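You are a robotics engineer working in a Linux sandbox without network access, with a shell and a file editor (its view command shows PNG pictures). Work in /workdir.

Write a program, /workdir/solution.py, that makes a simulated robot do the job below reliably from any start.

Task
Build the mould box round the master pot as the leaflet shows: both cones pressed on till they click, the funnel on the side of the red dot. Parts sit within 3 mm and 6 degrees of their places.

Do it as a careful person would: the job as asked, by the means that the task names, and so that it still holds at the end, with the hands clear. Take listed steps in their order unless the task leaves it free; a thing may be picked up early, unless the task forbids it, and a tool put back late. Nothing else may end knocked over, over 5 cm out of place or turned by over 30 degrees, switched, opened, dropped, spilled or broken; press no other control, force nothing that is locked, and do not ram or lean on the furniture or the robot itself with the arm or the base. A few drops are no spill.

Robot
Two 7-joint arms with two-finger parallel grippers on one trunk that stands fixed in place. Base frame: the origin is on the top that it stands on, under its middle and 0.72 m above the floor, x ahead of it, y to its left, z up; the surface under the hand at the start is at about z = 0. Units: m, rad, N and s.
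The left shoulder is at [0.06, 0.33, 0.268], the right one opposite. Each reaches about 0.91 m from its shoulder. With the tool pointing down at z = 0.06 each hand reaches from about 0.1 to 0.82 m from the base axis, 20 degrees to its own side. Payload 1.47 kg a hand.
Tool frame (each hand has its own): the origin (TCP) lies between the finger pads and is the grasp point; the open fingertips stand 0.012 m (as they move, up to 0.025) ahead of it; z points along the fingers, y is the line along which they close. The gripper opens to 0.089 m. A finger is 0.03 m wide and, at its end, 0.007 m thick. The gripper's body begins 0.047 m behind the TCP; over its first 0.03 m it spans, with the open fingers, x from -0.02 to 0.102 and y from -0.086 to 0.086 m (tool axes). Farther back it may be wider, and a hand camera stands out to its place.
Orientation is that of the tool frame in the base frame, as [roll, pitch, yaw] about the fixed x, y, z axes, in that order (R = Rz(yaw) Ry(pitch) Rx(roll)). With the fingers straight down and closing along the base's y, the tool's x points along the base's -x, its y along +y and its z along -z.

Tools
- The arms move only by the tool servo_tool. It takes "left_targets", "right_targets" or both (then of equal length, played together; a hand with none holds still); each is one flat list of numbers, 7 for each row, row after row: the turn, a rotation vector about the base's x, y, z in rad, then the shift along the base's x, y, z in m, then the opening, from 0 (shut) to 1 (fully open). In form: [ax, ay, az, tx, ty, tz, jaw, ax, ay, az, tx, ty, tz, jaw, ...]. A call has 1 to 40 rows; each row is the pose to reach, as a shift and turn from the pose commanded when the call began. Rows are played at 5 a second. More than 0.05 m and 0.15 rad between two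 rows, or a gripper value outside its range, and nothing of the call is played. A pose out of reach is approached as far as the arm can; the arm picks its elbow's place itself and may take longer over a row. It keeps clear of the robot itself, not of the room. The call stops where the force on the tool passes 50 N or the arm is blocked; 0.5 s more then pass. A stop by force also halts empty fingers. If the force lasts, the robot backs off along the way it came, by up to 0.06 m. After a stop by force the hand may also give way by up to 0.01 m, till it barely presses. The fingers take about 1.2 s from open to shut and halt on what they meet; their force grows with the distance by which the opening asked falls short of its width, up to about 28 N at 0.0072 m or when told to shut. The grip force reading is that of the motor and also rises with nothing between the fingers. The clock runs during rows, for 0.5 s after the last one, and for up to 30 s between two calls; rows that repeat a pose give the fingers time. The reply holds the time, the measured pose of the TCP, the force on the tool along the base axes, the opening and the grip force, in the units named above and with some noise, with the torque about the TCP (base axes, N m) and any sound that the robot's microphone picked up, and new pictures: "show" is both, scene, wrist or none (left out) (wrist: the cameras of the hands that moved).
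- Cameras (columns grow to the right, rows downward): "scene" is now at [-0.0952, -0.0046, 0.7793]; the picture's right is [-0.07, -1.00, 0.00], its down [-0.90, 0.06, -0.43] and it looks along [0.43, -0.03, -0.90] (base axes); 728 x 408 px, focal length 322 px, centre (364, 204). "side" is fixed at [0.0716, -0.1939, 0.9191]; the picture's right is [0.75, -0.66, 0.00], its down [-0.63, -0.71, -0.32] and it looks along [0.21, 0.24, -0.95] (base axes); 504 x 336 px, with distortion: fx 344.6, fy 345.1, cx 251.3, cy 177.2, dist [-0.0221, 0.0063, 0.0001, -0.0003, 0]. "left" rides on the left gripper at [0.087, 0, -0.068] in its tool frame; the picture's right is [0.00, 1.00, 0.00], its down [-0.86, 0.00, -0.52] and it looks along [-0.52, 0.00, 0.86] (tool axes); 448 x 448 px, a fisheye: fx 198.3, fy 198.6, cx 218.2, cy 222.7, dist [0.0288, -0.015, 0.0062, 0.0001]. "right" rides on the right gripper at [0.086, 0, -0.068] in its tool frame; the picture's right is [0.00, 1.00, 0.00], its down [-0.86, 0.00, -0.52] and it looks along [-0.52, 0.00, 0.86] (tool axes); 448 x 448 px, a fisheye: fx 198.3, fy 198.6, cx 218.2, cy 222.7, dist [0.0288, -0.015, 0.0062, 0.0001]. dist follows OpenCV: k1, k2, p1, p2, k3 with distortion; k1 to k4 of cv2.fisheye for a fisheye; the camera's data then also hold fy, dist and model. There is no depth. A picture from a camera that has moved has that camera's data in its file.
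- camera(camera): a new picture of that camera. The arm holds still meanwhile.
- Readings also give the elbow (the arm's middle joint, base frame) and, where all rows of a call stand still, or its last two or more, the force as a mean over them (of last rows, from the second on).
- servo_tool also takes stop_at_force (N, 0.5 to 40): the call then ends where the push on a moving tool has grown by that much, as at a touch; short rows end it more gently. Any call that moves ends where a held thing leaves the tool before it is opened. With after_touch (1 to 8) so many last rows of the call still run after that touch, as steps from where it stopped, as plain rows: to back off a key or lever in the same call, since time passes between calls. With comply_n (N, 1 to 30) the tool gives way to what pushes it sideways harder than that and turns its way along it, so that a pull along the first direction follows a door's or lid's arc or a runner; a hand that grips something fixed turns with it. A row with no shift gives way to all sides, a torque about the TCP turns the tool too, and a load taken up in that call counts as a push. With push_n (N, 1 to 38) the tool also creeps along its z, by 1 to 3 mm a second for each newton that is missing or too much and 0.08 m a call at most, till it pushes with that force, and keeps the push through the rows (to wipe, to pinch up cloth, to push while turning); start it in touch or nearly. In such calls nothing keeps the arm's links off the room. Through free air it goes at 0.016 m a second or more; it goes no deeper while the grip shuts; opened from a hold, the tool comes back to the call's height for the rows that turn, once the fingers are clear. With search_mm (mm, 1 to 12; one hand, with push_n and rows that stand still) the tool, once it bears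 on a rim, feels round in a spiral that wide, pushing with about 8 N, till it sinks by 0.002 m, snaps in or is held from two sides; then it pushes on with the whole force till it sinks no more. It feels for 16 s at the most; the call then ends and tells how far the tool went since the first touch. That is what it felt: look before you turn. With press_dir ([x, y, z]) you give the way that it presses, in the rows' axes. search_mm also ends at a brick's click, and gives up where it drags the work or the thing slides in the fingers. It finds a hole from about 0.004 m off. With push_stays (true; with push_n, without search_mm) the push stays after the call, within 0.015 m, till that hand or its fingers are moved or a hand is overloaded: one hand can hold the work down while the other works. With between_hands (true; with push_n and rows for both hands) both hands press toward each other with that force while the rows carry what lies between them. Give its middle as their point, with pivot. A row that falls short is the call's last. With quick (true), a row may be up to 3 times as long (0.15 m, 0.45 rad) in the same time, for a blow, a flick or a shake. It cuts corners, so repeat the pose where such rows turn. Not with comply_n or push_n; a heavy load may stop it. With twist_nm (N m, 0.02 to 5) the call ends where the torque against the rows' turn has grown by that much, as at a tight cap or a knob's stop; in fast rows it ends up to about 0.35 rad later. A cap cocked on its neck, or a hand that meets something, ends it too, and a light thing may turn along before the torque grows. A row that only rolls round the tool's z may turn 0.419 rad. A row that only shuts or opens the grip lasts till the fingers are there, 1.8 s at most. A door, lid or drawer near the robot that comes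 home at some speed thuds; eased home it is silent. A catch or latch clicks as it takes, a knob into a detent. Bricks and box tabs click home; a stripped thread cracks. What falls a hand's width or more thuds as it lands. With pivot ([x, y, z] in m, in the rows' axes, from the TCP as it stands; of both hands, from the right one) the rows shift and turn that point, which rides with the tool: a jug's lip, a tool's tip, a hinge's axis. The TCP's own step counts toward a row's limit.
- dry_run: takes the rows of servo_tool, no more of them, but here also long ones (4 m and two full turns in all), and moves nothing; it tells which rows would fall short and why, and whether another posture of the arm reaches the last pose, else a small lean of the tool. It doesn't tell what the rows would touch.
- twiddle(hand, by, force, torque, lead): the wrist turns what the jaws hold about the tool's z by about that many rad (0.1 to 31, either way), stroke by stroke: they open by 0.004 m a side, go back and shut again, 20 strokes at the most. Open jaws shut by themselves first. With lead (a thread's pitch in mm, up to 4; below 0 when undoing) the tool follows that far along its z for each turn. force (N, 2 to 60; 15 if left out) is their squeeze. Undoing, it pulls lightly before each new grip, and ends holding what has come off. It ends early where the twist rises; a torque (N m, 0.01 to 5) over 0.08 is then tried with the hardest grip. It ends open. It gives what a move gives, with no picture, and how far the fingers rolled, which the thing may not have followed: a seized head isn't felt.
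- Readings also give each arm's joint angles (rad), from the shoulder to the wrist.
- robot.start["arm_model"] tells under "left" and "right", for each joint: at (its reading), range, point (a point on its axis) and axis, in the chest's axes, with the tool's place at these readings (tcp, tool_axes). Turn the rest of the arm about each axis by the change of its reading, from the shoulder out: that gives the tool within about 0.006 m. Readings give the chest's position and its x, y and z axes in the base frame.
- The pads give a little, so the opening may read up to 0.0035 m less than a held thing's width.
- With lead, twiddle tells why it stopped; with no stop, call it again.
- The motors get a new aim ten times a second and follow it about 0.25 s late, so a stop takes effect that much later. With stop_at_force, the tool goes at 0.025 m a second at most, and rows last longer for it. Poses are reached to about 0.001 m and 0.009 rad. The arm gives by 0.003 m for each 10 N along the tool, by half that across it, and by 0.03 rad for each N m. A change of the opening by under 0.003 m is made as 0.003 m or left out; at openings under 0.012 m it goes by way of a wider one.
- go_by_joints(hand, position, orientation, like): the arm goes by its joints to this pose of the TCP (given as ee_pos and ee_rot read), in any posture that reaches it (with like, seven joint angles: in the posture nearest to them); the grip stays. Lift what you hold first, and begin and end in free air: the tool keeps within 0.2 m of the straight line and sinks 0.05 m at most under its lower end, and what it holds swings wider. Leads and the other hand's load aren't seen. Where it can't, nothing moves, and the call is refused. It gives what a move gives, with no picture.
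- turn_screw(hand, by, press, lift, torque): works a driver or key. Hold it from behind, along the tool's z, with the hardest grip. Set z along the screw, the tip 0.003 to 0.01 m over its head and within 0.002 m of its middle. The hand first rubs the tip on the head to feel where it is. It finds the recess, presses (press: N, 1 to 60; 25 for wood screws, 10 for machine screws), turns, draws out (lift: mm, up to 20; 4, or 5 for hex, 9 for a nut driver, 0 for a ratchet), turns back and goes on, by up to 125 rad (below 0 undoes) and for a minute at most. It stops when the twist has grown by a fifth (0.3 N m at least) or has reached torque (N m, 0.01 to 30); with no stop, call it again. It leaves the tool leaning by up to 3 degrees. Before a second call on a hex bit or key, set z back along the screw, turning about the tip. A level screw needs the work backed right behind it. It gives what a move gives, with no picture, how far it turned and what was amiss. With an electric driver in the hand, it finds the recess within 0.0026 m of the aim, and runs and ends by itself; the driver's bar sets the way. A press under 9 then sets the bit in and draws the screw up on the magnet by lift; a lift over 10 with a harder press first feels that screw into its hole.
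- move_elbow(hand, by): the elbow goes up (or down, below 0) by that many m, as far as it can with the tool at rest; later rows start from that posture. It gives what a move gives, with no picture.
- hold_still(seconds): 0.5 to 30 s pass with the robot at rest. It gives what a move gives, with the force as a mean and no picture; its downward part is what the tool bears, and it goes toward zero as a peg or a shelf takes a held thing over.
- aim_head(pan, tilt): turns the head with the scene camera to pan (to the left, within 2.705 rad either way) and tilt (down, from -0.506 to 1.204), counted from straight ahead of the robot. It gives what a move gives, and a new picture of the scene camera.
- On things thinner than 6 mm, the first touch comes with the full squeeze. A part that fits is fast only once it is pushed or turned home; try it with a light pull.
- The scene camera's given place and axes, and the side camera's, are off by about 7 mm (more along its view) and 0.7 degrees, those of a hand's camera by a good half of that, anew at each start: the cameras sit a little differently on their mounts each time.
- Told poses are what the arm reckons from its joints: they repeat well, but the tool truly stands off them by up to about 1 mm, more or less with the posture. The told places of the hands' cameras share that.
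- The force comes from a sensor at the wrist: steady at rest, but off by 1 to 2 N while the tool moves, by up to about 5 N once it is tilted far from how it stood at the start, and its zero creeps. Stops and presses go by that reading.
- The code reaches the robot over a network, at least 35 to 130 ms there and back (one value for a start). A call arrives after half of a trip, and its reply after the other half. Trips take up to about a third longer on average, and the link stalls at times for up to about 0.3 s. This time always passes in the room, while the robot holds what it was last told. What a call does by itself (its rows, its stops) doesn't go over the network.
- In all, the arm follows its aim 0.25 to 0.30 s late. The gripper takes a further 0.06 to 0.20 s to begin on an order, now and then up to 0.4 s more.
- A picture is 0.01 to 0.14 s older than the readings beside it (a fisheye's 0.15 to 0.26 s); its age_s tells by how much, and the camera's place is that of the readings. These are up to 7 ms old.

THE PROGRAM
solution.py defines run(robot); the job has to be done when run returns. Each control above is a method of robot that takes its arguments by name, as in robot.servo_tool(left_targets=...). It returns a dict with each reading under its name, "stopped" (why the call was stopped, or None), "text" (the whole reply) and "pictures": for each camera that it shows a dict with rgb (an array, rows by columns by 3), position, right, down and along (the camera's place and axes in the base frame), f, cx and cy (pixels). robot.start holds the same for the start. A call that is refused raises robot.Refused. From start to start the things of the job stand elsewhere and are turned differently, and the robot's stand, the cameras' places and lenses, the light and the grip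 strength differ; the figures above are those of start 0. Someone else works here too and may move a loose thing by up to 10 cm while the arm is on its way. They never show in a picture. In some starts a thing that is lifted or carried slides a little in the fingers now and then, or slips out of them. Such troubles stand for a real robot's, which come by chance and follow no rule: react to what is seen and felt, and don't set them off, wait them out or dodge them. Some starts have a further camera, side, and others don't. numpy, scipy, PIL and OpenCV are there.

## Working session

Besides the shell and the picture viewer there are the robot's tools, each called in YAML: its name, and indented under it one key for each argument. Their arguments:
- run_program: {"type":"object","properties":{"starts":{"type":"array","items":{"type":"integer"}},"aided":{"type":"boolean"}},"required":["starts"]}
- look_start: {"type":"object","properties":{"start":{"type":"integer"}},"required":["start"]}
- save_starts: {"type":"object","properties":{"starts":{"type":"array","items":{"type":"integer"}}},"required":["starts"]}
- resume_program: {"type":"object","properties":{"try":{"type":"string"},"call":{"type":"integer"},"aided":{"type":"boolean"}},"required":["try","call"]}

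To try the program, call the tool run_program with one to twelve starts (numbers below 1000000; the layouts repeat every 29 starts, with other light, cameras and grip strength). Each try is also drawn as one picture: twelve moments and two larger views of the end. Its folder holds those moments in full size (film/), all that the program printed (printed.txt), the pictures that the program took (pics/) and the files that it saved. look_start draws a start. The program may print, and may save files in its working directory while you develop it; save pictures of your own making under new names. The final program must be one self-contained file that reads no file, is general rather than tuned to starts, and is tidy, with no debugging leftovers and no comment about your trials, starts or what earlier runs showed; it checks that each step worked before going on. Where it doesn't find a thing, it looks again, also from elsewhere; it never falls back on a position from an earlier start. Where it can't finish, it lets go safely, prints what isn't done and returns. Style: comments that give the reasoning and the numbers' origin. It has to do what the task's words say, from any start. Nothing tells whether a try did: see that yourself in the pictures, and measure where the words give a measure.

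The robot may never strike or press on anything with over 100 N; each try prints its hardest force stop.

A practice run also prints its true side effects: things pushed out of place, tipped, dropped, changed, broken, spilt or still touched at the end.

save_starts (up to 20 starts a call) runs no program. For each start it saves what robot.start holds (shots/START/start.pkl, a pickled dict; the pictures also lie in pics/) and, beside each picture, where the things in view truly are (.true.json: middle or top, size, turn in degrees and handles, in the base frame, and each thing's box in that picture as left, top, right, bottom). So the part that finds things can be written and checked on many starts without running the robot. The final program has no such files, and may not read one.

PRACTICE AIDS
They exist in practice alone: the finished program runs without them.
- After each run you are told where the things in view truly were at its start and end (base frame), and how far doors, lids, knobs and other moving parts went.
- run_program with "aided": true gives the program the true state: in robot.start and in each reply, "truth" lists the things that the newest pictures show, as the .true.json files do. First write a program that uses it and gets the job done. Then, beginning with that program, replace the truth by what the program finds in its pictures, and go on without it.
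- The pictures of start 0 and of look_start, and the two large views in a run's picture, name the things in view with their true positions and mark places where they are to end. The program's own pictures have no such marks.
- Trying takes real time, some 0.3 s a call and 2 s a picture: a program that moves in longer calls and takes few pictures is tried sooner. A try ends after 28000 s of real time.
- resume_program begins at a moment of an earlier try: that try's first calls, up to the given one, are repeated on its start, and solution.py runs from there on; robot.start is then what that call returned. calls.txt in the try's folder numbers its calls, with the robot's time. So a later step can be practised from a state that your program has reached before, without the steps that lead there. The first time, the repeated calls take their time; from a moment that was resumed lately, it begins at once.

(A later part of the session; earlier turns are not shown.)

```bash
cd /workdir && sed -n 295,350p src/d_hands.py
```

```text
        The camera comes as near as the fingers, 80 mm ahead of it, and the thing's size allow.
        """
        bench, shape = self.bench, thing.shape
        height = 0.19 if shape in WALLS else 0.13
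        on_box = norm((thing.centre - bench.plate[:3, 3])[:2]) < PLATE.radius + 0.01
        if shape in bench.tumbled and on_box:
            height += max(0, *(seat[2, 3] + part.high[2] - thing.centre[2] for part, seat in bench.on_plate()))
        for more in (0, 0.03):
            if thing.grade == SURE:
                return thing
            arm = self.go_over(thing.centre, height + more)
            view, centre = self.look(arm), thing.centre
            # The look has renewed the map; a fallen part is not to be mixed up with its twin.
            near = [other for other in bench.of(shape) if other.grade < SURE
                    or shape not in bench.tumbled and norm(other.centre - view.eye) < 0.22]
            if not near:
                raise Trouble("it is no longer where it was")
            thing = min(near, key=lambda other: norm(other.centre - centre))
            if shape in bench.tumbled and unit(view.eye - thing.centre)[2] > 0.9:
                break
        if thing.grade < SURE:
            sides = self.look_round([arm, self.other(arm)], thing.centre, height + 0.02)
            self.make_out(thing, [view, *sides], seats)
            trace_view(self, view)  #DBG
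        return thing

    def make_out(self, thing, views, seats):
        """Find how a thing lies, be it in any way at all, from several pictures."""
        bench, shape, seen = self.bench, thing.shape, {}
        for view in views:
            line_of_sight = unit(thing.centre - view.eye)
            near = [blob for blob in bench.blobs(view, shape)
                    if norm(np.cross(blob - view.eye, line_of_sight)).min() < 0.6 * shape.radius + 0.015]
            if near:
                seen[view] = np.vstack(near)
        likely = [*seats, *bench.free_slots(shape), *([thing.pose] if thing.grade == FITTED else [])]
        likely = [pose for pose in likely if norm(carry(pose, colour_centre(shape)) - thing.centre) < 0.08]
        if len(seen) > 1:
            fit = identify_tumbled(list(seen), list(seen.values()), shape, likely, bench.round_about(shape))
            trace_fit("tumbled", fit)  #DBG
            thing.pose, thing.grade = (fit.pose, SURE) if fit.merit > POOR_FIT else (thing.pose, GLIMPSED)
        elif thing.grade == FITTED:     # in a cramped place, the view from above has to do
            thing.grade = SURE
        if thing.grade < SURE:
            self.mirages.append(thing.centre)
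            bench.loose.remove(thing)
            raise Trouble("it could not be made out")
        bench.loose = [other for other in bench.loose if other.shape is not shape or other.grade > GLIMPSED
                       or norm(other.centre - thing.centre) > shape.radius]
        bench.tumbled.discard(shape)


# --------------------------------------------------------------------------- taking and carrying

MEETING = np.array([0.33, 0, 0.24])     # where the hands meet: clear of trunk, box and leaflet
```

```bash
cd /workdir && cat src/c_bench.py src/c_arm.py
```

```text
# --------------------------------------------------------------------------- the map

# How well a loose thing is known: as a patch of colour, by a fit, or by a fit from above.
# From the side, a lying cone can have the outline of a standing one.
GLIMPSED, FITTED, SURE = range(3)


class Loose:
    """A loose thing as last seen."""

    def __init__(self, shape, pose, grade=GLIMPSED):
        self.shape, self.pose, self.grade = shape, pose, grade

    @property
    def centre(self):
        return carry(self.pose, colour_centre(self.shape))


KIT = {LONG_WALL: 2, SHORT_WALL: 2, POT: 1, BRIDGE: 1, FUNNEL: 1, CONE: 2, PIN: 1, HOLDER: 1}
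# Things that show a part's colour too, if only as a fringe.
ALIKE = {PIN: (RACK, LONG_WALL), HOLDER: (RACK, LONG_WALL, PIN), BRIDGE: (POT, *WALLS),
         LONG_WALL: (PIN,), SHORT_WALL: (POT,)}
# The fingers and their ribs are steered by close measurement and may pass nearer than the rest.
LEEWAY = np.array([5, 5, 3, 3] + [0] * 9) * MM
LEAST_ROOM = 5.5 * MM   # the map's error of 2 to 3 mm, and about half the pitch of an obstacle's points
SILL = 0.37             # the room's wall is 0.42 m behind the plate's middle; its sill juts out


class Bench:
    """What is known of the table: the fixed things, the parts built in, the loose things."""

    def __init__(self):
        self.plate = self.rack = self.leaflet = None
        self.built = {}         # by step: (shape, its pose in the plate's frame)
        self.loose = []
        self.tumbled = set()    # the shapes of which one may lie in any way at all

    def on_plate(self):
        """What stands on the plate, in its frame."""
        return [(BOSS, np.eye(4)), *((PEG, peg) for peg in PEGS), *self.built.values()]

    @property
    def braced(self):
        """The long walls can lean in their grooves till a short one is slotted across them."""
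        return any(shape is SHORT_WALL for shape, _ in self.built.values())

    def things(self, without=None):
        """Everything as (shape, pose)."""
        things = [(COLUMN, spot(x, y)) for x, y in ((0, 0), (0.06, 0.33), (0.06, -0.33))]
        if self.plate is not None:
            things += [(PLATE, self.plate), *((shape, self.plate @ seat) for shape, seat in self.on_plate())]
        if self.rack is not None:
            things.append((RACK, self.rack))
        if self.leaflet is not None:
            things.append((LEAFLET, self.leaflet @ LEAFLET_SHEET))
        return things + [(thing.shape, thing.pose) for thing in self.loose if thing is not without]

    def of(self, shape):
        return [thing for thing in self.loose if thing.shape is shape]

    def free_slots(self, shape):
        """The poses in the rack's empty slots for a wall."""
        slots = [self.rack @ slot for wall, slot in RACK_SLOTS if wall is shape]
        return [slot for slot in slots
                if all(apart(thing.pose, slot)[0] > 0.02 or thing.grade < SURE for thing in self.of(shape))]

    def gaps(self, pose, boxes, things):
        """How far each of some boxes is from the table, the room's wall and the things."""
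        gaps, back = np.minimum(lowest_points(pose, boxes), AMPLE), inverse(pose)
        if self.plate is not None:
            gaps = np.minimum(gaps, self.plate[0, 3] + SILL + lowest_points(pose, boxes, level(np.pi)))
        for shape, place in things:
            if box_distances(boxes, carry(back @ place, shape.middle)).min() < shape.radius + AMPLE:
                gaps = np.minimum(gaps, clearances(inverse(place) @ pose, boxes, shape.skin))
        return gaps

    def crowding(self, tool, opening, things):
        """A cost that grows as the gripper nears things: 0 with room to spare, inf without room."""
        room = self.gaps(tool, gripper_boxes(opening), things) + LEEWAY
        return np.inf if room.min() < LEAST_ROOM else np.maximum(1 - room / 0.014, 0).sum() * 2

    def floor_under(self, point):
        """The height of the level surface at a point: table, plate, boss or rack."""
        levels = [shape.high[2] for shape, pose in ((PLATE, self.plate), (BOSS, self.plate), (RACK, self.rack))
                  if pose is not None and (np.abs(carry(inverse(pose), point)[:2]) < shape.high[:2]).all()]
        return max(levels, default=0.0)

    def blobs(self, view, shape):
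        """The patches of a part's colour that nothing well known accounts for."""
        known = [thing for thing in self.things() if thing[0] in (LEAFLET, *ALIKE.get(shape, ()))]
        known += [(other, self.plate @ seat) for other, seat in (RED_DOT, *self.built.values())
                  if other.tint == shape.tint]
        known += [(shape, thing.pose) for thing in self.of(shape) if thing.grade == SURE]
        height = carry(resting(shape, RESTS[shape][0], 0), colour_centre(shape))[2]
        blobs = view.blobs(shape.tint, height, *np.array(AREAS[shape]) * 1e-4, known)
        # Beyond these bounds lie the floor, the neighbouring kit and the side table.
        return [blob for blob in blobs
                if abs(blob[:, 1].mean() - self.plate[1, 3]) < 0.47 and -0.03 < blob[:, 0].mean() < 0.75]

    def survey(self, view):
        """Bring the loose things up to date with a picture."""
        for shape, count in KIT.items():
            if shape in WALLS and shape not in self.tumbled:
                continue
            self.loose = [thing for thing in self.loose if not (thing.shape is shape and self.misses(view, thing))]
            for blob in sorted(self.blobs(view, shape), key=len):
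                new = self.sighting(view, shape, blob)
                same = [old for old in self.of(shape)
                        if old.grade < SURE and norm(new.centre - old.centre) < max(shape.radius * 0.6, 0.014)]
                if all(new.grade >= old.grade for old in same):
                    self.loose = [thing for thing in self.loose if thing not in same] + [new]
            # With all parts of a kind accounted for, older fits and mere glimpses are mistakes.
            count -= sum(other is shape for other, _ in self.built.values())
            ranked = sorted(self.of(shape)[::-1], key=lambda thing: -thing.grade)
            if sum(thing.grade > GLIMPSED for thing in ranked) >= count:
                self.loose = [thing for thing in self.loose if thing not in ranked[count:]]

    def sighting(self, view, shape, blob):
        """Fit a patch that is near and well inside the picture; just note any other."""
        pixels = view.pixels(blob)
        floor = self.floor_under(view.on_level(pixels.mean(0), 0.025))
        pose = resting(shape, RESTS[shape][0], main_axis(blob), floor)
        centre = carry(pose, colour_centre(shape))
        glimpse = Loose(shape, shifted(pose, view.on_level(pixels.mean(0), centre[2]) - centre))
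        ring = glimpse.centre + 0.7 * shape.radius * np.array([level(k * np.pi / 4) for k in range(8)])
        if (shape in WALLS or view.bend is None or not view.shows(ring).all()
                or norm(glimpse.centre - view.eye) > 0.15 + 4 * shape.radius):
            return glimpse
        fit = identify(view, shape, blob, floor, self.round_about(shape))
        if fit.merit < POOR_FIT:
            return glimpse
        steep = unit(view.eye - glimpse.centre)[2] > np.cos(22 * DEG)
        if steep: trace_fit("sure", fit)  #DBG
        sure = steep and fit.merit > GOOD_FIT and shape not in self.tumbled
        return Loose(shape, fit.pose, SURE if sure else FITTED)

    def round_about(self, shape):
        """Everything but the loose things that might be the very part that is being looked for."""
        doubtful = [thing.pose for thing in self.loose
                    if thing.grade == GLIMPSED or thing.shape is shape and thing.grade < SURE]
        return [thing for thing in self.things() if not any(thing[1] is pose for pose in doubtful)]

    def misses(self, view, thing):
        """Whether a close picture gives a clear sight of a thing's place, and hardly of its colour."""
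        if view.bend is None or norm(thing.centre - view.eye) > 0.3:
            return False
        skin = thing.shape.skin[coloured(thing.shape, thing.shape.skin)]
        points = carry(thing.pose, 0.7 * skin[::len(skin) // 40 + 1] + 0.3 * colour_centre(thing.shape))
        clear = view.shows(points)
        for shape, pose in self.things(without=thing):
            clear &= ~shape.blocks(carry(inverse(pose), view.eye), carry(inverse(pose), points))
        return clear.mean() > 0.5 and view.sample(view.mask(thing.shape.tint), points[None, clear]).mean() < 0.15


# --------------------------------------------------------------------------- the arms

class Trouble(Exception):
    """Something did not go as planned; the message says what."""


# A picture with nothing usable in it can leave the sums without data: that is trouble too.
MISHAPS = (Trouble, ArithmeticError, IndexError, ValueError, cv2.error)


class Link:
    """The robot and its latest readings."""

    def __init__(self, robot):
        self.robot, self.readings = robot, dict(robot.start)
        self.clicked = False        # a cone was heard to snap on, and not to pop off since

    def call(self, control, **arguments):
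        try:
            reply = getattr(self.robot, control)(**arguments)
        except self.robot.Refused as refusal:
            raise Trouble(f"{control} was refused ({refusal})") from refusal
        if control != "dry_run":
            self.readings.update(reply)
        heard = str(reply.get("heard"))
        self.clicked = "snap" in heard or self.clicked and "pop" not in heard
        trace_call(self, control, arguments, reply)  #DBG
        return reply

    def picture(self, camera):
        return self.call("camera", camera=camera)["pictures"][camera]


ROW_SHIFT, ROW_TURN, MOST_ROWS = 0.04, 0.125, 40     # a row may make 0.05 m and 0.15 rad at most
HAND_CAMERA = frame((0.0865, 0, -0.068), (0, -31.1 * DEG, 0)) @ spot(yaw=np.pi / 2)     # as described
# From the arm model: shoulder to elbow to wrist, the angle of the forearm's axis to that line,
# and the way on from the wrist, first across the tool's z and then along it, to the TCP.
UPPER_ARM, FOREARM, FOREARM_CRANK, WRIST_LINK, WRIST_BEHIND = 0.298, 0.351, 12.7 * DEG, 0.076, 0.247
# The forearm from the wrist back, with y along the wrist's hinge: first its fork, then its tube.
FOREARM_BOXES = np.array([((-45, -90, -130), (45, 90, 45)), ((-50, -50, -350), (50, 50, -130))]) * MM
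GRIPPER_CORNERS = np.array([(0, 40, -15), (0, -40, -15), (55, 0, -75)]) * MM     # fingers and camera

# A held part: its pose in the tool frame, and the fingers' opening when they took it.
Load = namedtuple("Load", "shape held width")


def line(start, end, shift=ROW_SHIFT, turn=ROW_TURN):
    """Poses from just after `start` to `end`, a row apart."""
    count = max(1, int(np.ceil((apart(start, end) / (shift, turn)).max())))
    return [between(start, end, (k + 1) / count) for k in range(count)]


class Arm:
    """One arm, moved by absolute poses, with its fingers and its camera."""

    def __init__(self, link, name):
        self.link, self.name = link, name
        self.side = 1 if name == "left" else -1
        self.shoulder = np.array([0.06, 0.33 * self.side, 0.268])
        # Parked, the arm points outward: above everything on the table, out of the scene
        # camera's way, and with its elbow and its shoulder's housing turned from the work.
        self.park = tool_pose((-0.03, 0.84 * self.side, 0.34), 1.75 * self.side)
        self.ready = tool_pose((0.36, 0.33 * self.side, 0.33), 0)       # straight ahead of the shoulder
        self.mount = HAND_CAMERA
        self.jaw = 1.0
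        self.aim = None         # the pose last commanded, unless a stop has replaced it
        self.load = None

    def reading(self, key):
        return np.array(self.link.readings[f"{self.name}_{key}"], float)

    @property
    def pose(self):
        return frame(self.reading("ee_pos"), Rotation.from_euler("xyz", self.reading("ee_rot")).as_rotvec())

    @property
    def opening(self):
        return float(self.reading("opening"))

    @property
    def wrist_joints(self):
        """Twist, bend and roll, counted as `posture` counts them; the right arm mirrors the left."""
        return self.reading("joint angles")[4:] * (-self.side, 1, self.side)

    @property
    def is_pressing(self):
        return self.aim is not None and apart(self.aim, self.pose)[0] > 2 * MM

    def rows(self, base, path):
        """The servo's flat list; turns beyond half a turn carry on without a jump."""
        rows, last = [], np.zeros(3)
        for pose in path:
            turn = turn_between(base, pose)
            last = min(turn, turn - 2 * np.pi * unit(turn), key=lambda choice: norm(choice - last))
            rows += [*last, *(pose[:3, 3] - base[:3, 3]), self.jaw]
        return {f"{self.name}_targets": [float(number) for number in rows]}

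    def play(self, path, **options):
        """Follow poses that are a row apart; returns why it stopped, if it did.

        No call turns as far as half a turn, where a rotation vector would jump.
        """
        base = self.pose
        if self.is_pressing:
            # Rows count from the commanded pose, which lies deeper while the tool presses.
            base, path = self.aim, line(self.aim, path[0]) + path[1:]
        while path:
            count = sum(1 for _ in itertools.takewhile(lambda pose: apart(base, pose)[1] < 2.8, path[:MOST_ROWS]))
            reply = self.link.call("servo_tool", **self.rows(base, path[:count]), **options)
            base, path = path[count - 1], path[count:]
            stopped = reply["stopped"] or ("out of reach" if "out of reach" in reply["text"] else None)
            self.aim = None if stopped else base
            # The thinnest part is 6 mm thick: half of that tells that it is gone or has swung round.
            if self.load and (abs(self.opening - self.load.width) > 3 * MM or "left the tool" in str(stopped)):
                raise Trouble("it slipped")
            if stopped:
                return stopped
        return None

    def follow(self, path):
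        """Move through free air, where any stop is a mishap."""
        stopped = self.play(path)
        if apart(self.pose, path[-1])[0] > (0.003 if stopped else 0.01):
            raise Trouble(f"the {self.name} arm did not get there ({stopped})")

    def move(self, target, shift=ROW_SHIFT):
        self.follow(line(self.pose, target, shift))

    def settle(self, target):
        """Friction leaves the arm up to a millimetre off, as its readings show: make that up."""
        for _ in range(3):
            if (apart(self.pose, target) < (0.3 * MM, 0.003)).all():
                break
            self.move(target)

    def feel(self, target, force, shift=3 * MM):
        """Move slowly till the target or a touch; tells whether it touched."""
        return bool(self.play(line(self.pose, target, shift), stop_at_force=force))

    def grip(self, opening):
        """Open or shut.  Pressure is taken off first, or the freed tool would spring ahead."""
        if self.is_pressing:
            self.play([self.pose] * 2)
        self.jaw = float(np.clip(opening / FULL_OPENING, 0, 1))
        self.play([self.pose] * 2)

    def look(self):
        """A picture from this hand; it waits a moment, as pictures are up to 0.26 s old."""
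        self.play([self.pose])
        trace_look(self)  #DBG
        return View(self.link.picture(self.name), self.pose, self.mount, self.opening)

    def reaches(self, *legs):
        """Ask the robot whether it could follow some paths in turn from where it stands."""
        stride = sum(map(len, legs)) // (MOST_ROWS - len(legs)) + 1
        path = [pose for leg in legs for pose in leg[::-stride][::-1]]
        try:
            return "every row is in reach" in self.link.call("dry_run", **self.rows(self.pose, path))["text"]
        except Trouble:
            return False

    def is_wound_up(self):
        """Whether the servo has let the elbow sink aside or flipped the wrist."""
        upper_twist, (twist, bend, _) = self.reading("joint angles")[2], self.wrist_joints
        return abs(upper_twist) > 1.1 or abs(twist - self.posture(self.pose)[1]) > 1.2 or bend < 0.1

    def is_near(self, pose):
        return apart(self.pose, pose)[0] < 0.02

    def go_plainly(self, pose):
        """Go by the joints to a pose with the fingers down, into the posture with the elbow straight up.

        The servo would share such a wide swing between two joints, and so twist the elbow aside.
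        """
        self.aim = None
        self.link.call("go_by_joints", hand=self.name, position=pose[:3, 3].tolist(),
                       orientation=Rotation.from_matrix(pose[:3, :3]).as_euler("xyz").tolist(),
                       like=[-self.side * float(self.polar(pose)[1]), -0.2, 0, 1.9, 0, 1.4, 0])
        if not self.is_near(pose):
            raise Trouble(f"the {self.name} arm was stopped on its way")

    def polar(self, tool):
        """A tool pose as radius and bearing from the shoulder, height, roll, and two leans.

        The roll is the heading less the bearing.  It is about what the last joint has to
        give, so a move that changes it evenly never winds that joint past its stop.
        """
        offset, heading = tool[:3, 3] - self.shoulder, azimuth(upright(tool)[:3, 0])
        return np.array([norm(offset[:2]), azimuth(offset), tool[2, 3], wrap(heading - azimuth(offset)),
                         *carry(spot(yaw=-heading), lean_turn(tool))[:2]])

    def swing(self, start, end):
        """Poses a row apart on an arc round the shoulder, flattened toward the room's wall."""
        first, last = self.polar(start), self.polar(end)
        if apart(start, self.pose)[1] < 1e-6:       # near half a turn, only the joint tells which way round
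            joint = self.wrist_joints[2]
            first[3] = joint + wrap(first[3] - joint)
        poses = []
        for radius, bearing, height, roll, *lean in np.linspace(first, last, 60):
            position = self.shoulder * (1, 1, 0) + radius * level(bearing) + UP * height
            position[0] = min(position[0], max(start[0, 3], end[0, 3], 0.42))
            poses.append(spot(*position, bearing + roll) @ frame(turn=(*lean, 0)) @ FINGERS_DOWN)
        rows = np.cumsum([0] + [(apart(*pair) / (ROW_SHIFT, ROW_TURN)).max() for pair in zip(poses, poses[1:])])
        marks = np.interp(np.linspace(0, rows[-1], int(rows[-1]) + 2)[1:], rows, np.arange(60))
        return [between(poses[int(mark)], poses[min(int(mark) + 1, 59)], mark % 1) for mark in marks]

    def posture(self, tool, sunk=False):
        """The arm with its elbow up: the wrist's place from the shoulder, and the last three joints.

        Left to the servo, the elbow is `sunk` to where the tool leans, which spares the wrist its twist.
        """
        fingers = tool[:3, 2]
        up = -fingers if sunk else UP
        wrist = last_joint = carry(tool, -UP * WRIST_BEHIND) - self.shoulder
        for _ in range(3):
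            reach, out = norm(wrist), unit(wrist)
            cosine = (reach ** 2 + FOREARM ** 2 - UPPER_ARM ** 2) / (2 * reach * FOREARM)
            dip = np.arccos(np.clip(cosine, -1, 1)) + FOREARM_CRANK
            forearm = out * np.cos(dip) - unit(up - (up @ out) * out) * np.sin(dip)
            wrist = last_joint - WRIST_LINK * unit(forearm - (forearm @ fingers) * fingers)
        hinge, elbow = unit(np.cross(forearm, fingers)), unit(np.cross(up, out))
        twist = np.arctan2(np.cross(elbow, hinge) @ forearm, elbow @ hinge)
        return wrist, twist, np.arccos(np.clip(forearm @ fingers, -1, 1)), azimuth(forearm @ tool[:3, :3])

    def strain(self, tool):
        """How awkward a pose is: 0 is easy, from 3 on it is hardly reached.

        The wrist can be 0.63 m from the shoulder at most, its joints end at about 3 rad, and it
        flips when straight.  The robot keeps a wrist 0.2 m from the axes of both pedestals, a
        gripper 0.11 m, and both of them 0.1 m from the trunk's.
        """
        wrist, twist, bend, roll = self.posture(tool)
        own, other = self.shoulder[:2], self.shoulder[:2] * (1, -1)
        hand, joint = carry(tool, GRIPPER_CORNERS)[:, :2], carry(tool, -UP * WRIST_BEHIND)[:2]
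        excess = [(norm(wrist) - 0.59) / 0.015, (abs(twist) - 1.6) / 0.3, (abs(roll) - 2.2) / 0.4,
                  (0.45 - bend) / 0.15, (bend - 2.1) / 0.15,
                  (0.25 - norm(joint - own)) / 0.016, (0.26 - norm(own + wrist[:2] - other)) / 0.02,
                  (0.135 - min(norm(hand - own).min(), norm(hand - other).min())) / 0.008,
                  (0.115 - norm(hand).min()) / 0.01, (0.15 - norm(joint)) / 0.015]
        return np.maximum(excess, 0).sum()
```

```bash
cd /workdir && cat src/a_geometry.py; cat tools/edit.py tools/ld.py build.sh
```

```text
"""Build the mould box round the master pot, in the leaflet's order.

    cones -> pot -> long walls -> short walls -> bridge -> weight pin -> funnel

The scene camera gives a rough map.  Everything precise comes from the hand cameras:
the known outlines of the parts are fitted to the edges in their pictures.  Just before
a part is put in, the held part and its seat are measured in one and the same picture,
so errors of the arm and of the camera's mount cancel.  The last millimetres are felt.

Each step is one loop: find the part, look at how it lies, plan a grasp that also suits its
seat, put it in, and see that it sits there.  Whatever goes wrong raises Trouble; the hands
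are then emptied and the loop starts over from what the cameras show.

Poses are 4 x 4 matrices.  Lengths are in metres, except outlines and grasps, which are given
in millimetres.  Figures for the robot come from its description and its arm model; the measures
and colours of the parts come from calibrated pictures of the kit.  Costs have no unit: they
only rank choices, and 1 stands for a mild drawback.
"""
import contextlib
import itertools
from collections import namedtuple

import cv2
import numpy as np
from scipy.ndimage import gaussian_filter1d
from scipy.spatial import cKDTree
from scipy.spatial.transform import Rotation

MM = 1e-3
DEG = np.pi / 180
UP = np.array([0.0, 0.0, 1.0])
FINGERS_DOWN = np.diag([1.0, -1, -1, 1])


# --------------------------------------------------------------------------- poses

def frame(shift=(0, 0, 0), turn=(0, 0, 0)):
    """A pose from a shift and a rotation vector."""
    pose = np.eye(4)
    pose[:3, :3] = cv2.Rodrigues(np.array(turn, float))[0]
    pose[:3, 3] = shift
    return pose


def from_axes(x, y, z, origin):
    return np.vstack([np.column_stack([x, y, z, origin]), (0, 0, 0, 1)])


def spot(x=0.0, y=0.0, z=0.0, yaw=0.0):
    return frame((x, y, z), (0, 0, yaw))


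def inverse(pose):
    return np.linalg.inv(pose)


def carry(pose, points):
    return points @ pose[:3, :3].T + pose[:3, 3]


def shifted(pose, shift):
    return frame(shift) @ pose


def raised(pose, height):
    return shifted(pose, UP * height)


def backed(tool, distance):
    """A tool pose drawn back as steeply upward as the plane between its pads allows."""
    return shifted(tool, unit(UP - tool[2, 1] * tool[:3, 1]) * distance)


def turned(pose, turn, about):
    """The pose turned by a rotation vector (base axes) about a point."""
    return frame(about, turn) @ shifted(pose, -np.asarray(about))


def turn_between(start, end):
    return Rotation.from_matrix(end[:3, :3] @ start[:3, :3].T).as_rotvec()


def norm(vector):
    return np.linalg.norm(vector, axis=-1)


def unit(vector):
    return vector / (norm(vector)[..., None] + 1e-12)


def wrap(angle):
    return (angle + np.pi) % (2 * np.pi) - np.pi


def azimuth(vector):
    return np.arctan2(vector[1], vector[0])


def level(angle):
    return np.array([np.cos(angle), np.sin(angle), 0.0])


def lean_of(pose):
    """The angle between a part's own z axis and the vertical."""
    return np.arccos(np.clip(pose[2, 2], -1, 1))


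def tool_pose(position, heading, tilt=0.0):
    """Fingers down and the camera toward `heading`; a positive tilt lifts the camera's side."""
    return spot(*position, heading) @ frame(turn=(0, -tilt, 0)) @ FINGERS_DOWN


def lean_turn(tool):
    """The rotation vector that has taken a tool's fingers away from straight down."""
    return unit(np.cross(tool[:3, 2], UP)) * np.arccos(np.clip(-tool[2, 2], -1, 1))


def leans(tool):
    return tool[2, 2] > -np.cos(25 * DEG)


def upright(tool):
    return turned(tool, -lean_turn(tool), tool[:3, 3])


def between(start, end, share):
    pose = frame(turn=turn_between(start, end) * share) @ start
    pose[:3, 3] = start[:3, 3] + (end[:3, 3] - start[:3, 3]) * share
    return pose


def apart(first, second):
    """The distance and the angle between two poses."""
    return np.array([norm(first[:3, 3] - second[:3, 3]), norm(turn_between(first, second))])


def box_span(origin, rays, low, high):
    """Where rays enter and leave an axis-aligned box (they miss it if enter > leave)."""
    rays = np.where(np.abs(rays) < 1e-9, 1e-9, rays)
    first, second = (low - origin) / rays, (high - origin) / rays
    return np.minimum(first, second).max(-1), np.maximum(first, second).min(-1)


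# --------------------------------------------------------------------------- shapes

class Shape:
    """An anticlockwise outline in the x-z plane, either extruded along y or spun round z.

    The origin is the middle of the bottom.  `tint` names the colour channel in which
    the shape stands out; `marks` are further edges on its top, as (channel, points,
    tangents, outward directions).
    """

    def __init__(self, half_outline, tint, thickness=None, marks=()):
        half = np.array(half_outline, float) * MM
        self.outline = np.vstack([half, half[::-1] * [-1, 1]])
        self.tint, self.marks, self.spun = tint, marks, thickness is None
        width = half[:, 0].max()
        self.depth = width if self.spun else thickness * MM / 2
        self.low = np.array([-width, -self.depth, half[:, 1].min()])
        self.high = np.array([width, self.depth, half[:, 1].max()])
        self.box = np.array([[self.low, self.high]])
        self.middle = (self.low + self.high) / 2
        self.radius = norm(self.high - self.middle)
        self.sides = np.roll(self.outline, -1, 0) - self.outline
        self.normals = unit(self.sides[:, ::-1] * [1, -1])
        self.ridges = self._spun_ridges(len(half)) if self.spun else self._extruded_ridges()
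        self.skin = self._skin()

    def _spun_ridges(self, count):
        """Points on the outer edges, 2.6 mm apart, as (point, tangent, the two faces' normals)."""
        rows = []
        for i in range(count):
            radius, height = self.outline[i]
            for angle in np.linspace(0, 2 * np.pi, max(12, int(radius * 2400)), endpoint=False):
                out = level(angle)
                faces = [out * n[0] + UP * n[1] for n in (self.normals[i - 1], self.normals[i])]
                if self._convex(i):
                    rows.append([out * radius + UP * height, np.cross(UP, out), *faces])
        return np.array(rows)

    def _extruded_ridges(self):
        """The same for a prism, whose straight edges need a point only every 5 mm."""
        rows, across = [], np.array([0.0, 1.0, 0.0])

        def lift(flat):
            return np.array([flat[0], 0.0, flat[1]])

        for i, corner in enumerate(self.outline):
            side, face = lift(self.sides[i]), lift(self.normals[i])
            for share in spread(norm(side), 5 * MM):
                for sign in (-1, 1):
                    point = lift(corner) + side * share + across * sign * self.depth
                    rows.append([point, unit(side), face, across * sign])
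            if self._convex(i):
                # A wall's ends are only 6 mm wide but tell where it is lengthwise: sample densely.
                for share in spread(2 * self.depth, max(self.depth / 6, 1.2 * MM)):
                    point = lift(corner) + across * (2 * share - 1) * (self.depth - 0.8 * MM)
                    rows.append([point, across, lift(self.normals[i - 1]), face])
        return np.array(rows)

    def _convex(self, i):
        return self.sides[i - 1] @ self.normals[i] > 0

    def _skin(self):
        """Points on the surface, 5 mm apart (10 on large things): the shape as an obstacle."""
        pitch = 5 * MM if self.radius < 0.125 else 10 * MM
        counts = np.ceil((self.high - self.low) / pitch).astype(int) + 1
        axes = [np.linspace(*span) for span in zip(self.low, self.high, counts)]
        grid = np.stack(np.meshgrid(*axes), -1).reshape(-1, 3)
        gap = self.distance(grid)
        return np.vstack([grid[(gap < 1e-6) & (gap > -0.8 * pitch)], self.ridges[:, 0]])

    def distance(self, points):
        """Signed distance of points (in the shape's frame) from its surface."""
        first = np.hypot(points[..., 0], points[..., 1]) if self.spun else points[..., 0]
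        offset = np.stack([first, points[..., 2]], -1)[..., None, :] - self.outline
        share = np.clip((offset * self.sides).sum(-1) / (self.sides ** 2).sum(-1), 0, 1)
        gap = norm(offset - share[..., None] * self.sides).min(-1)
        rise = np.where(self.sides[:, 1] == 0, 1e-12, self.sides[:, 1])
        along = offset[..., 1] / rise
        passed = (offset[..., 1] > 0) != (offset[..., 1] > self.sides[:, 1])
        inside = (passed & (offset[..., 0] < along * self.sides[:, 0])).sum(-1) % 2 == 1
        gap = np.where(inside, -gap, gap)
        return gap if self.spun else np.maximum(gap, np.abs(points[..., 1]) - self.depth)

    def edges(self, eye):
        """The edges seen from `eye`, as a list like `marks`: the silhouette, then the marks."""
        point, tangent, first, second = self.ridges.transpose(1, 0, 2)
        facing = [((eye - point) * face).sum(1) > 0 for face in (first, second)]
        rim = list(np.stack([point, tangent, unit(first + second)], 1)[facing[0] != facing[1]])
        if self.spun:
            rim += self._flanks(eye)
        marks = [mark for mark in self.marks if eye[2] > mark[1][0, 2]]
        return [(self.tint, *np.array(rim).transpose(1, 0, 2)), *marks]

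    def _flanks(self, eye):
        """The lines along which the sight grazes each cone-shaped section."""
        rows = []
        for i in range(len(self.outline) // 2 - 1):
            (radius, height), side, face = self.outline[i], self.sides[i], self.normals[i]
            if face[0] < 0.05:
                continue
            cosine = (radius - face[1] * (eye[2] - height) / face[0]) / (norm(eye[:2]) + 1e-9)
            for sign in (-1, 1) if abs(cosine) < 1 else ():
                out = level(azimuth(eye) + sign * np.arccos(cosine))
                slope = out * side[0] + UP * side[1]
                for share in spread(norm(side), 2 * MM):
                    rows.append([out * radius + UP * height + slope * share, unit(slope),
                                 out * face[0] + UP * face[1]])
        return rows

    def blocks(self, eye, points, beyond=False):
        """Which sight lines from the eye to the points (or on beyond them) meet the shape."""
        rays = points - eye
        enter, leave = box_span(eye, rays, self.low, self.high)
        enter = np.maximum(enter, 1.0 if beyond else 0.0)
        leave = leave if beyond else np.minimum(leave, 1.0)
        hit = enter < leave
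        if hit.any():
            steps = np.linspace(enter[hit], leave[hit], 14, axis=1)[:, 1:-1, None]
            hit[hit] = (self.distance(eye + steps * rays[hit, None]) < 0).any(1)
        return hit


def spread(length, spacing):
    """Evenly spread shares of a length, clear of its ends."""
    count = max(1, int(round(length / spacing)))
    return (np.arange(count) + 0.5) / count


def disc_mark(tint, x, z, radius):
    """The rim of a level dot or hole."""
    out = np.array([level(a) for a in np.linspace(0, 2 * np.pi, 24, endpoint=False)])
    return tint, (np.array([x, 0, z]) + radius * out) * MM, np.cross(UP, out), out


def groove_marks():
    """The upper edges of the four grooves (6.5 mm wide) between their crossings."""
    rows = []
    for along, across, offset, reach in (((1, 0, 0), (0, 1, 0), 44, 46), ((0, 1, 0), (1, 0, 0), 53, 37)):
        along, across = np.array(along, float), np.array(across, float)
        for side, edge in itertools.product((-1, 1), repeat=2):
            for step in [*np.linspace(-reach, reach, 14), -reach - 17, reach + 17]:
                point = along * step + across * (side * offset + edge * 3.25) + UP * 16
                rows.append([point * MM, along, across * edge])
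    return ("dark", *np.array(rows).transpose(1, 0, 2))


# The plate's x axis points at the red dot, the bridge's at the funnel's hole.
PLATE = Shape([(95, 0), (95, 16)], "dark", 150, [groove_marks(), disc_mark("red", 77.5, 16, 11)])
BOSS = Shape([(22.5, 16), (21, 26)], None)
PEG = Shape([(2.5, 0), (2.5, 7.5)], None)
RACK = Shape([(85, 0), (85, 16)], "wood", 194)
HOLDER = Shape([(55, 0), (55, 19)], "wood", 30)     # a block that is not part of the job
COLUMN = Shape([(50, 0), (50, 400)], None)          # the trunk, or an arm's pedestal
CONE = Shape([(7.9, 0), (6.7, 17.2), (5, 19), (2.4, 20)], "blue")
POT = Shape([(25.3, 0), (25.3, 32), (23.1, 39), (17.7, 44), (11.5, 45.5), (11.5, 48)], "green")
LONG_WALL = Shape([(68, 0), (70, 2), (70, 84), (58, 84), (56.5, 80), (56.5, 42), (49.5, 42), (49.5, 80),
                   (48, 84)], "yellow", 6)
SHORT_WALL = Shape([(40.5, 0), (40.5, 42), (47.5, 42), (47.5, 0), (59, 0), (61, 2), (61, 84), (19, 84),
                    (18, 76)], "teal", 6)
BRIDGE = Shape([(57, 8), (57, 0), (64, 0), (64, 24)], "sage", 34,
               [disc_mark("dark", 0, 24, 4.4), disc_mark("dark", 36, 24, 7.3)])
PIN = Shape([(2, 0), (3.3, 1.5), (3.3, 40), (10, 40), (10, 59), (9, 60)], "brass")
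FUNNEL = Shape([(5.3, 0), (6.4, 1.5), (6.4, 12), (9.3, 12), (20, 29.5), (20, 42)], "red")

WALLS = (LONG_WALL, SHORT_WALL)

PLATE_TOP = 16 * MM
RED_DOT = Shape([(11, 0), (11, 0.2)], "red"), spot(77.5 * MM, 0, PLATE_TOP)
BOSS_TOP = 26.5 * MM
PEGS = (spot(36 * MM, 27 * MM, PLATE_TOP), spot(-36 * MM, -27 * MM, PLATE_TOP))

# The walls stand 55 mm apart in the rack, 4 mm above the table, the long ones first.
RACK_SLOTS = [(shape, spot(0, y * MM, 4 * MM)) for shape, y in
              ((LONG_WALL, -82.5), (LONG_WALL, -27.5), (SHORT_WALL, 27.5), (SHORT_WALL, 82.5))]


# --------------------------------------------------------------------------- the gripper

FULL_OPENING = 0.0887
AMPLE = 0.02        # more clearance than this makes no difference


def tip_ahead(opening):
    """How far the fingertips stand ahead of the TCP: 12 to 25 mm, as the linkage swings them on an arc."""
    return np.interp(opening, [0, 0.013, 0.027, 0.04, 0.053, 0.071, 0.089],
                     [0.0243, 0.0247, 0.0246, 0.0236, 0.0219, 0.018, 0.012])


def gripper_boxes(opening):
    """The gripper as boxes (low corner, high corner) in the tool frame; the pads come first."""
    tip, pad = tip_ahead(opening) / MM, opening / 2 / MM
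    boxes = []
    for (x, y, z) in (((-15, 15), (pad, pad + 7), (tip - 45, tip)),            # finger with its pad
                      ((-4, 4), (pad, pad + 16), (tip - 45, tip - 7)),         # the rib on its back
                      ((-15, 15), (pad, pad + 26), (-50, tip - 42)),           # its hinge
                      ((-8, 8), (pad + 5, min(pad + 48, 86)), (-85, tip - 58))):   # knuckle
        boxes += [(x, y, z), (x, (-y[1], -y[0]), z)]
    boxes += [((-23, 33), (-53, 53), (-85, -47)),       # body
              ((-38, 38), (-53, 53), (-160, -85)),
              ((-58, -35), (-20, 20), (-125, -85)),     # block on its back
              ((30, 108), (-23, 23), (-130, -47)),      # camera and bracket
              ((-48, 48), (-48, 48), (-290, -160))]     # wrist
    return np.array(boxes, float).transpose(0, 2, 1) * MM


def clearances(pose, boxes, obstacles):
    """Each box's least distance from obstacle points (negative: inside), up to AMPLE."""
    points = carry(inverse(pose), obstacles)
    near = ((points > boxes[:, 0].min(0) - AMPLE) & (points < boxes[:, 1].max(0) + AMPLE)).all(1)
    return box_distances(boxes, points[near, None]).min(0, initial=AMPLE)


def box_distances(boxes, points):
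    outside = np.maximum(boxes[:, 0] - points, points - boxes[:, 1])
    return norm(np.maximum(outside, 0)) + np.minimum(outside.max(-1), 0)


def lowest_points(pose, boxes, axis=UP):
    """The height of each box's lowest corner, or its like along another axis."""
    return axis @ pose[:3, 3] + (boxes * (axis @ pose[:3, :3])).min(1).sum(1)


def gap_between(first, second):
    """The least distance between two grippers, each given as (pose, opening), up to AMPLE."""
    shares = np.stack(np.meshgrid(*[np.linspace(0, 1, 5)] * 3), -1).reshape(-1, 1, 3)
    gaps = []
    for (pose, opening), (other, other_opening) in ((first, second), (second, first)):
        low, high = gripper_boxes(other_opening).transpose(1, 0, 2)
        points = carry(other, (low + shares * (high - low)).reshape(-1, 3))
        gaps.append(clearances(pose, gripper_boxes(opening), points).min())
    return min(gaps)
def sub(path, old, new):
    path = '/workdir/src/' + path
    s = open(path).read()
    assert s.count(old) == 1, (path, s.count(old), old)
    open(path, 'w').write(s.replace(old, new))
def span(path, first, last, new):
    path = '/workdir/src/' + path
    s = open(path).read()
    assert s.count(first) == 1, (path, s.count(first), first)
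    a = s.index(first); b = s.index(last, a) if last else len(s)
    open(path, 'w').write(s[:a] + new + s[b:])
import sys,json,glob,time,pickle,os
sys.path[:0]=['/workdir','/workdir/tools']
import solution as S
from solution import *
from solution import _Loader
S.trace=lambda *w: print(*w)
def picture(png):
    d=json.load(open(png[:-4]+'.json'));d['rgb']=cv2.imread(png)[...,::-1].copy()
    return d
def state(run,name):
    st=_Loader(open(f'/workdir/runs/{run}/state_{name}.pkl','rb')).load()
    b=Bench();vars(b).update(st['bench']);b.loose=[Loose(**t) for t in st['loose']]
    return b
def looks(run):
    out=[]
    with open(f'/workdir/runs/{run}/looks.pkl','rb') as f:
        while True:
            try: out.append(_Loader(f).load())
            except EOFError: break
    pngs=sorted(p for p in glob.glob(f'/workdir/runs/{run}/pics/*.png') if ('left' in p or 'right' in p) and '/000_' not in p)
    pngs.sort(key=lambda p:int(os.path.basename(p).split('_')[0]))
    for l,p in zip(out,pngs): l['png']=p
    return {l['calls']:l for l in out}
def view(run,call):
    l=looks(run)[call]
    v=View(picture(l['png']),l['tool'],l['mount'],l['opening']); v.look=l
    return v
def tile(v,things,matches=(),size=400,pad=25):
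    im=np.clip(v.rgb,0,255).astype(np.uint8)[...,::-1]
    P=np.vstack([v.pixels(carry(p,e[1])) for s,p in things for e in s.edges(carry(inverse(p),v.eye))])
    lo=np.maximum(P.min(0)-pad,0).astype(int);hi=np.minimum(P.max(0)+pad,v.size).astype(int)
    sc=size/max(hi-lo)
    im=cv2.resize(im[lo[1]:hi[1],lo[0]:hi[0]],None,fx=sc,fy=sc,interpolation=cv2.INTER_CUBIC)
    F=[m[3][m[5]] for m in matches if m[0] is v]
    for pts,c in ((np.vstack(F) if F else [],(0,255,0)),(P,(255,0,255))):
        for q in pts: cv2.circle(im,tuple(int(a) for a in np.round((q-lo+.5)*sc-.5)),1,c,-1)
    out=np.zeros((size,size,3),np.uint8); out[:im.shape[0],:im.shape[1]]=im[:size,:size]
    return out
def save(tiles,path='/workdir/view/m.png',cols=4):
    h=max(t.shape[0] for t in tiles); w=max(t.shape[1] for t in tiles)
    im=np.zeros((h*((len(tiles)-1)//cols+1),w*min(cols,len(tiles)),3),np.uint8)
    for i,t in enumerate(tiles): im[i//cols*h:i//cols*h+t.shape[0],i%cols*w:i%cols*w+t.shape[1]]=t
    cv2.imwrite(path,im)
def bgr(v): return np.ascontiguousarray(np.clip(v.rgb,0,255).astype(np.uint8)[...,::-1])
#!/bin/bash
# dev build keeps lines tagged #DBG; "final" strips them
cd /workdir
if [ "$1" = final ]; then cat src/[a-e]_*.py | grep -v '#DBG' > solution.py
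else cat src/[a-e]_*.py src/z_debug.py $1 > solution.py; fi
python -c "import ast;ast.parse(open('/workdir/solution.py').read())"
```

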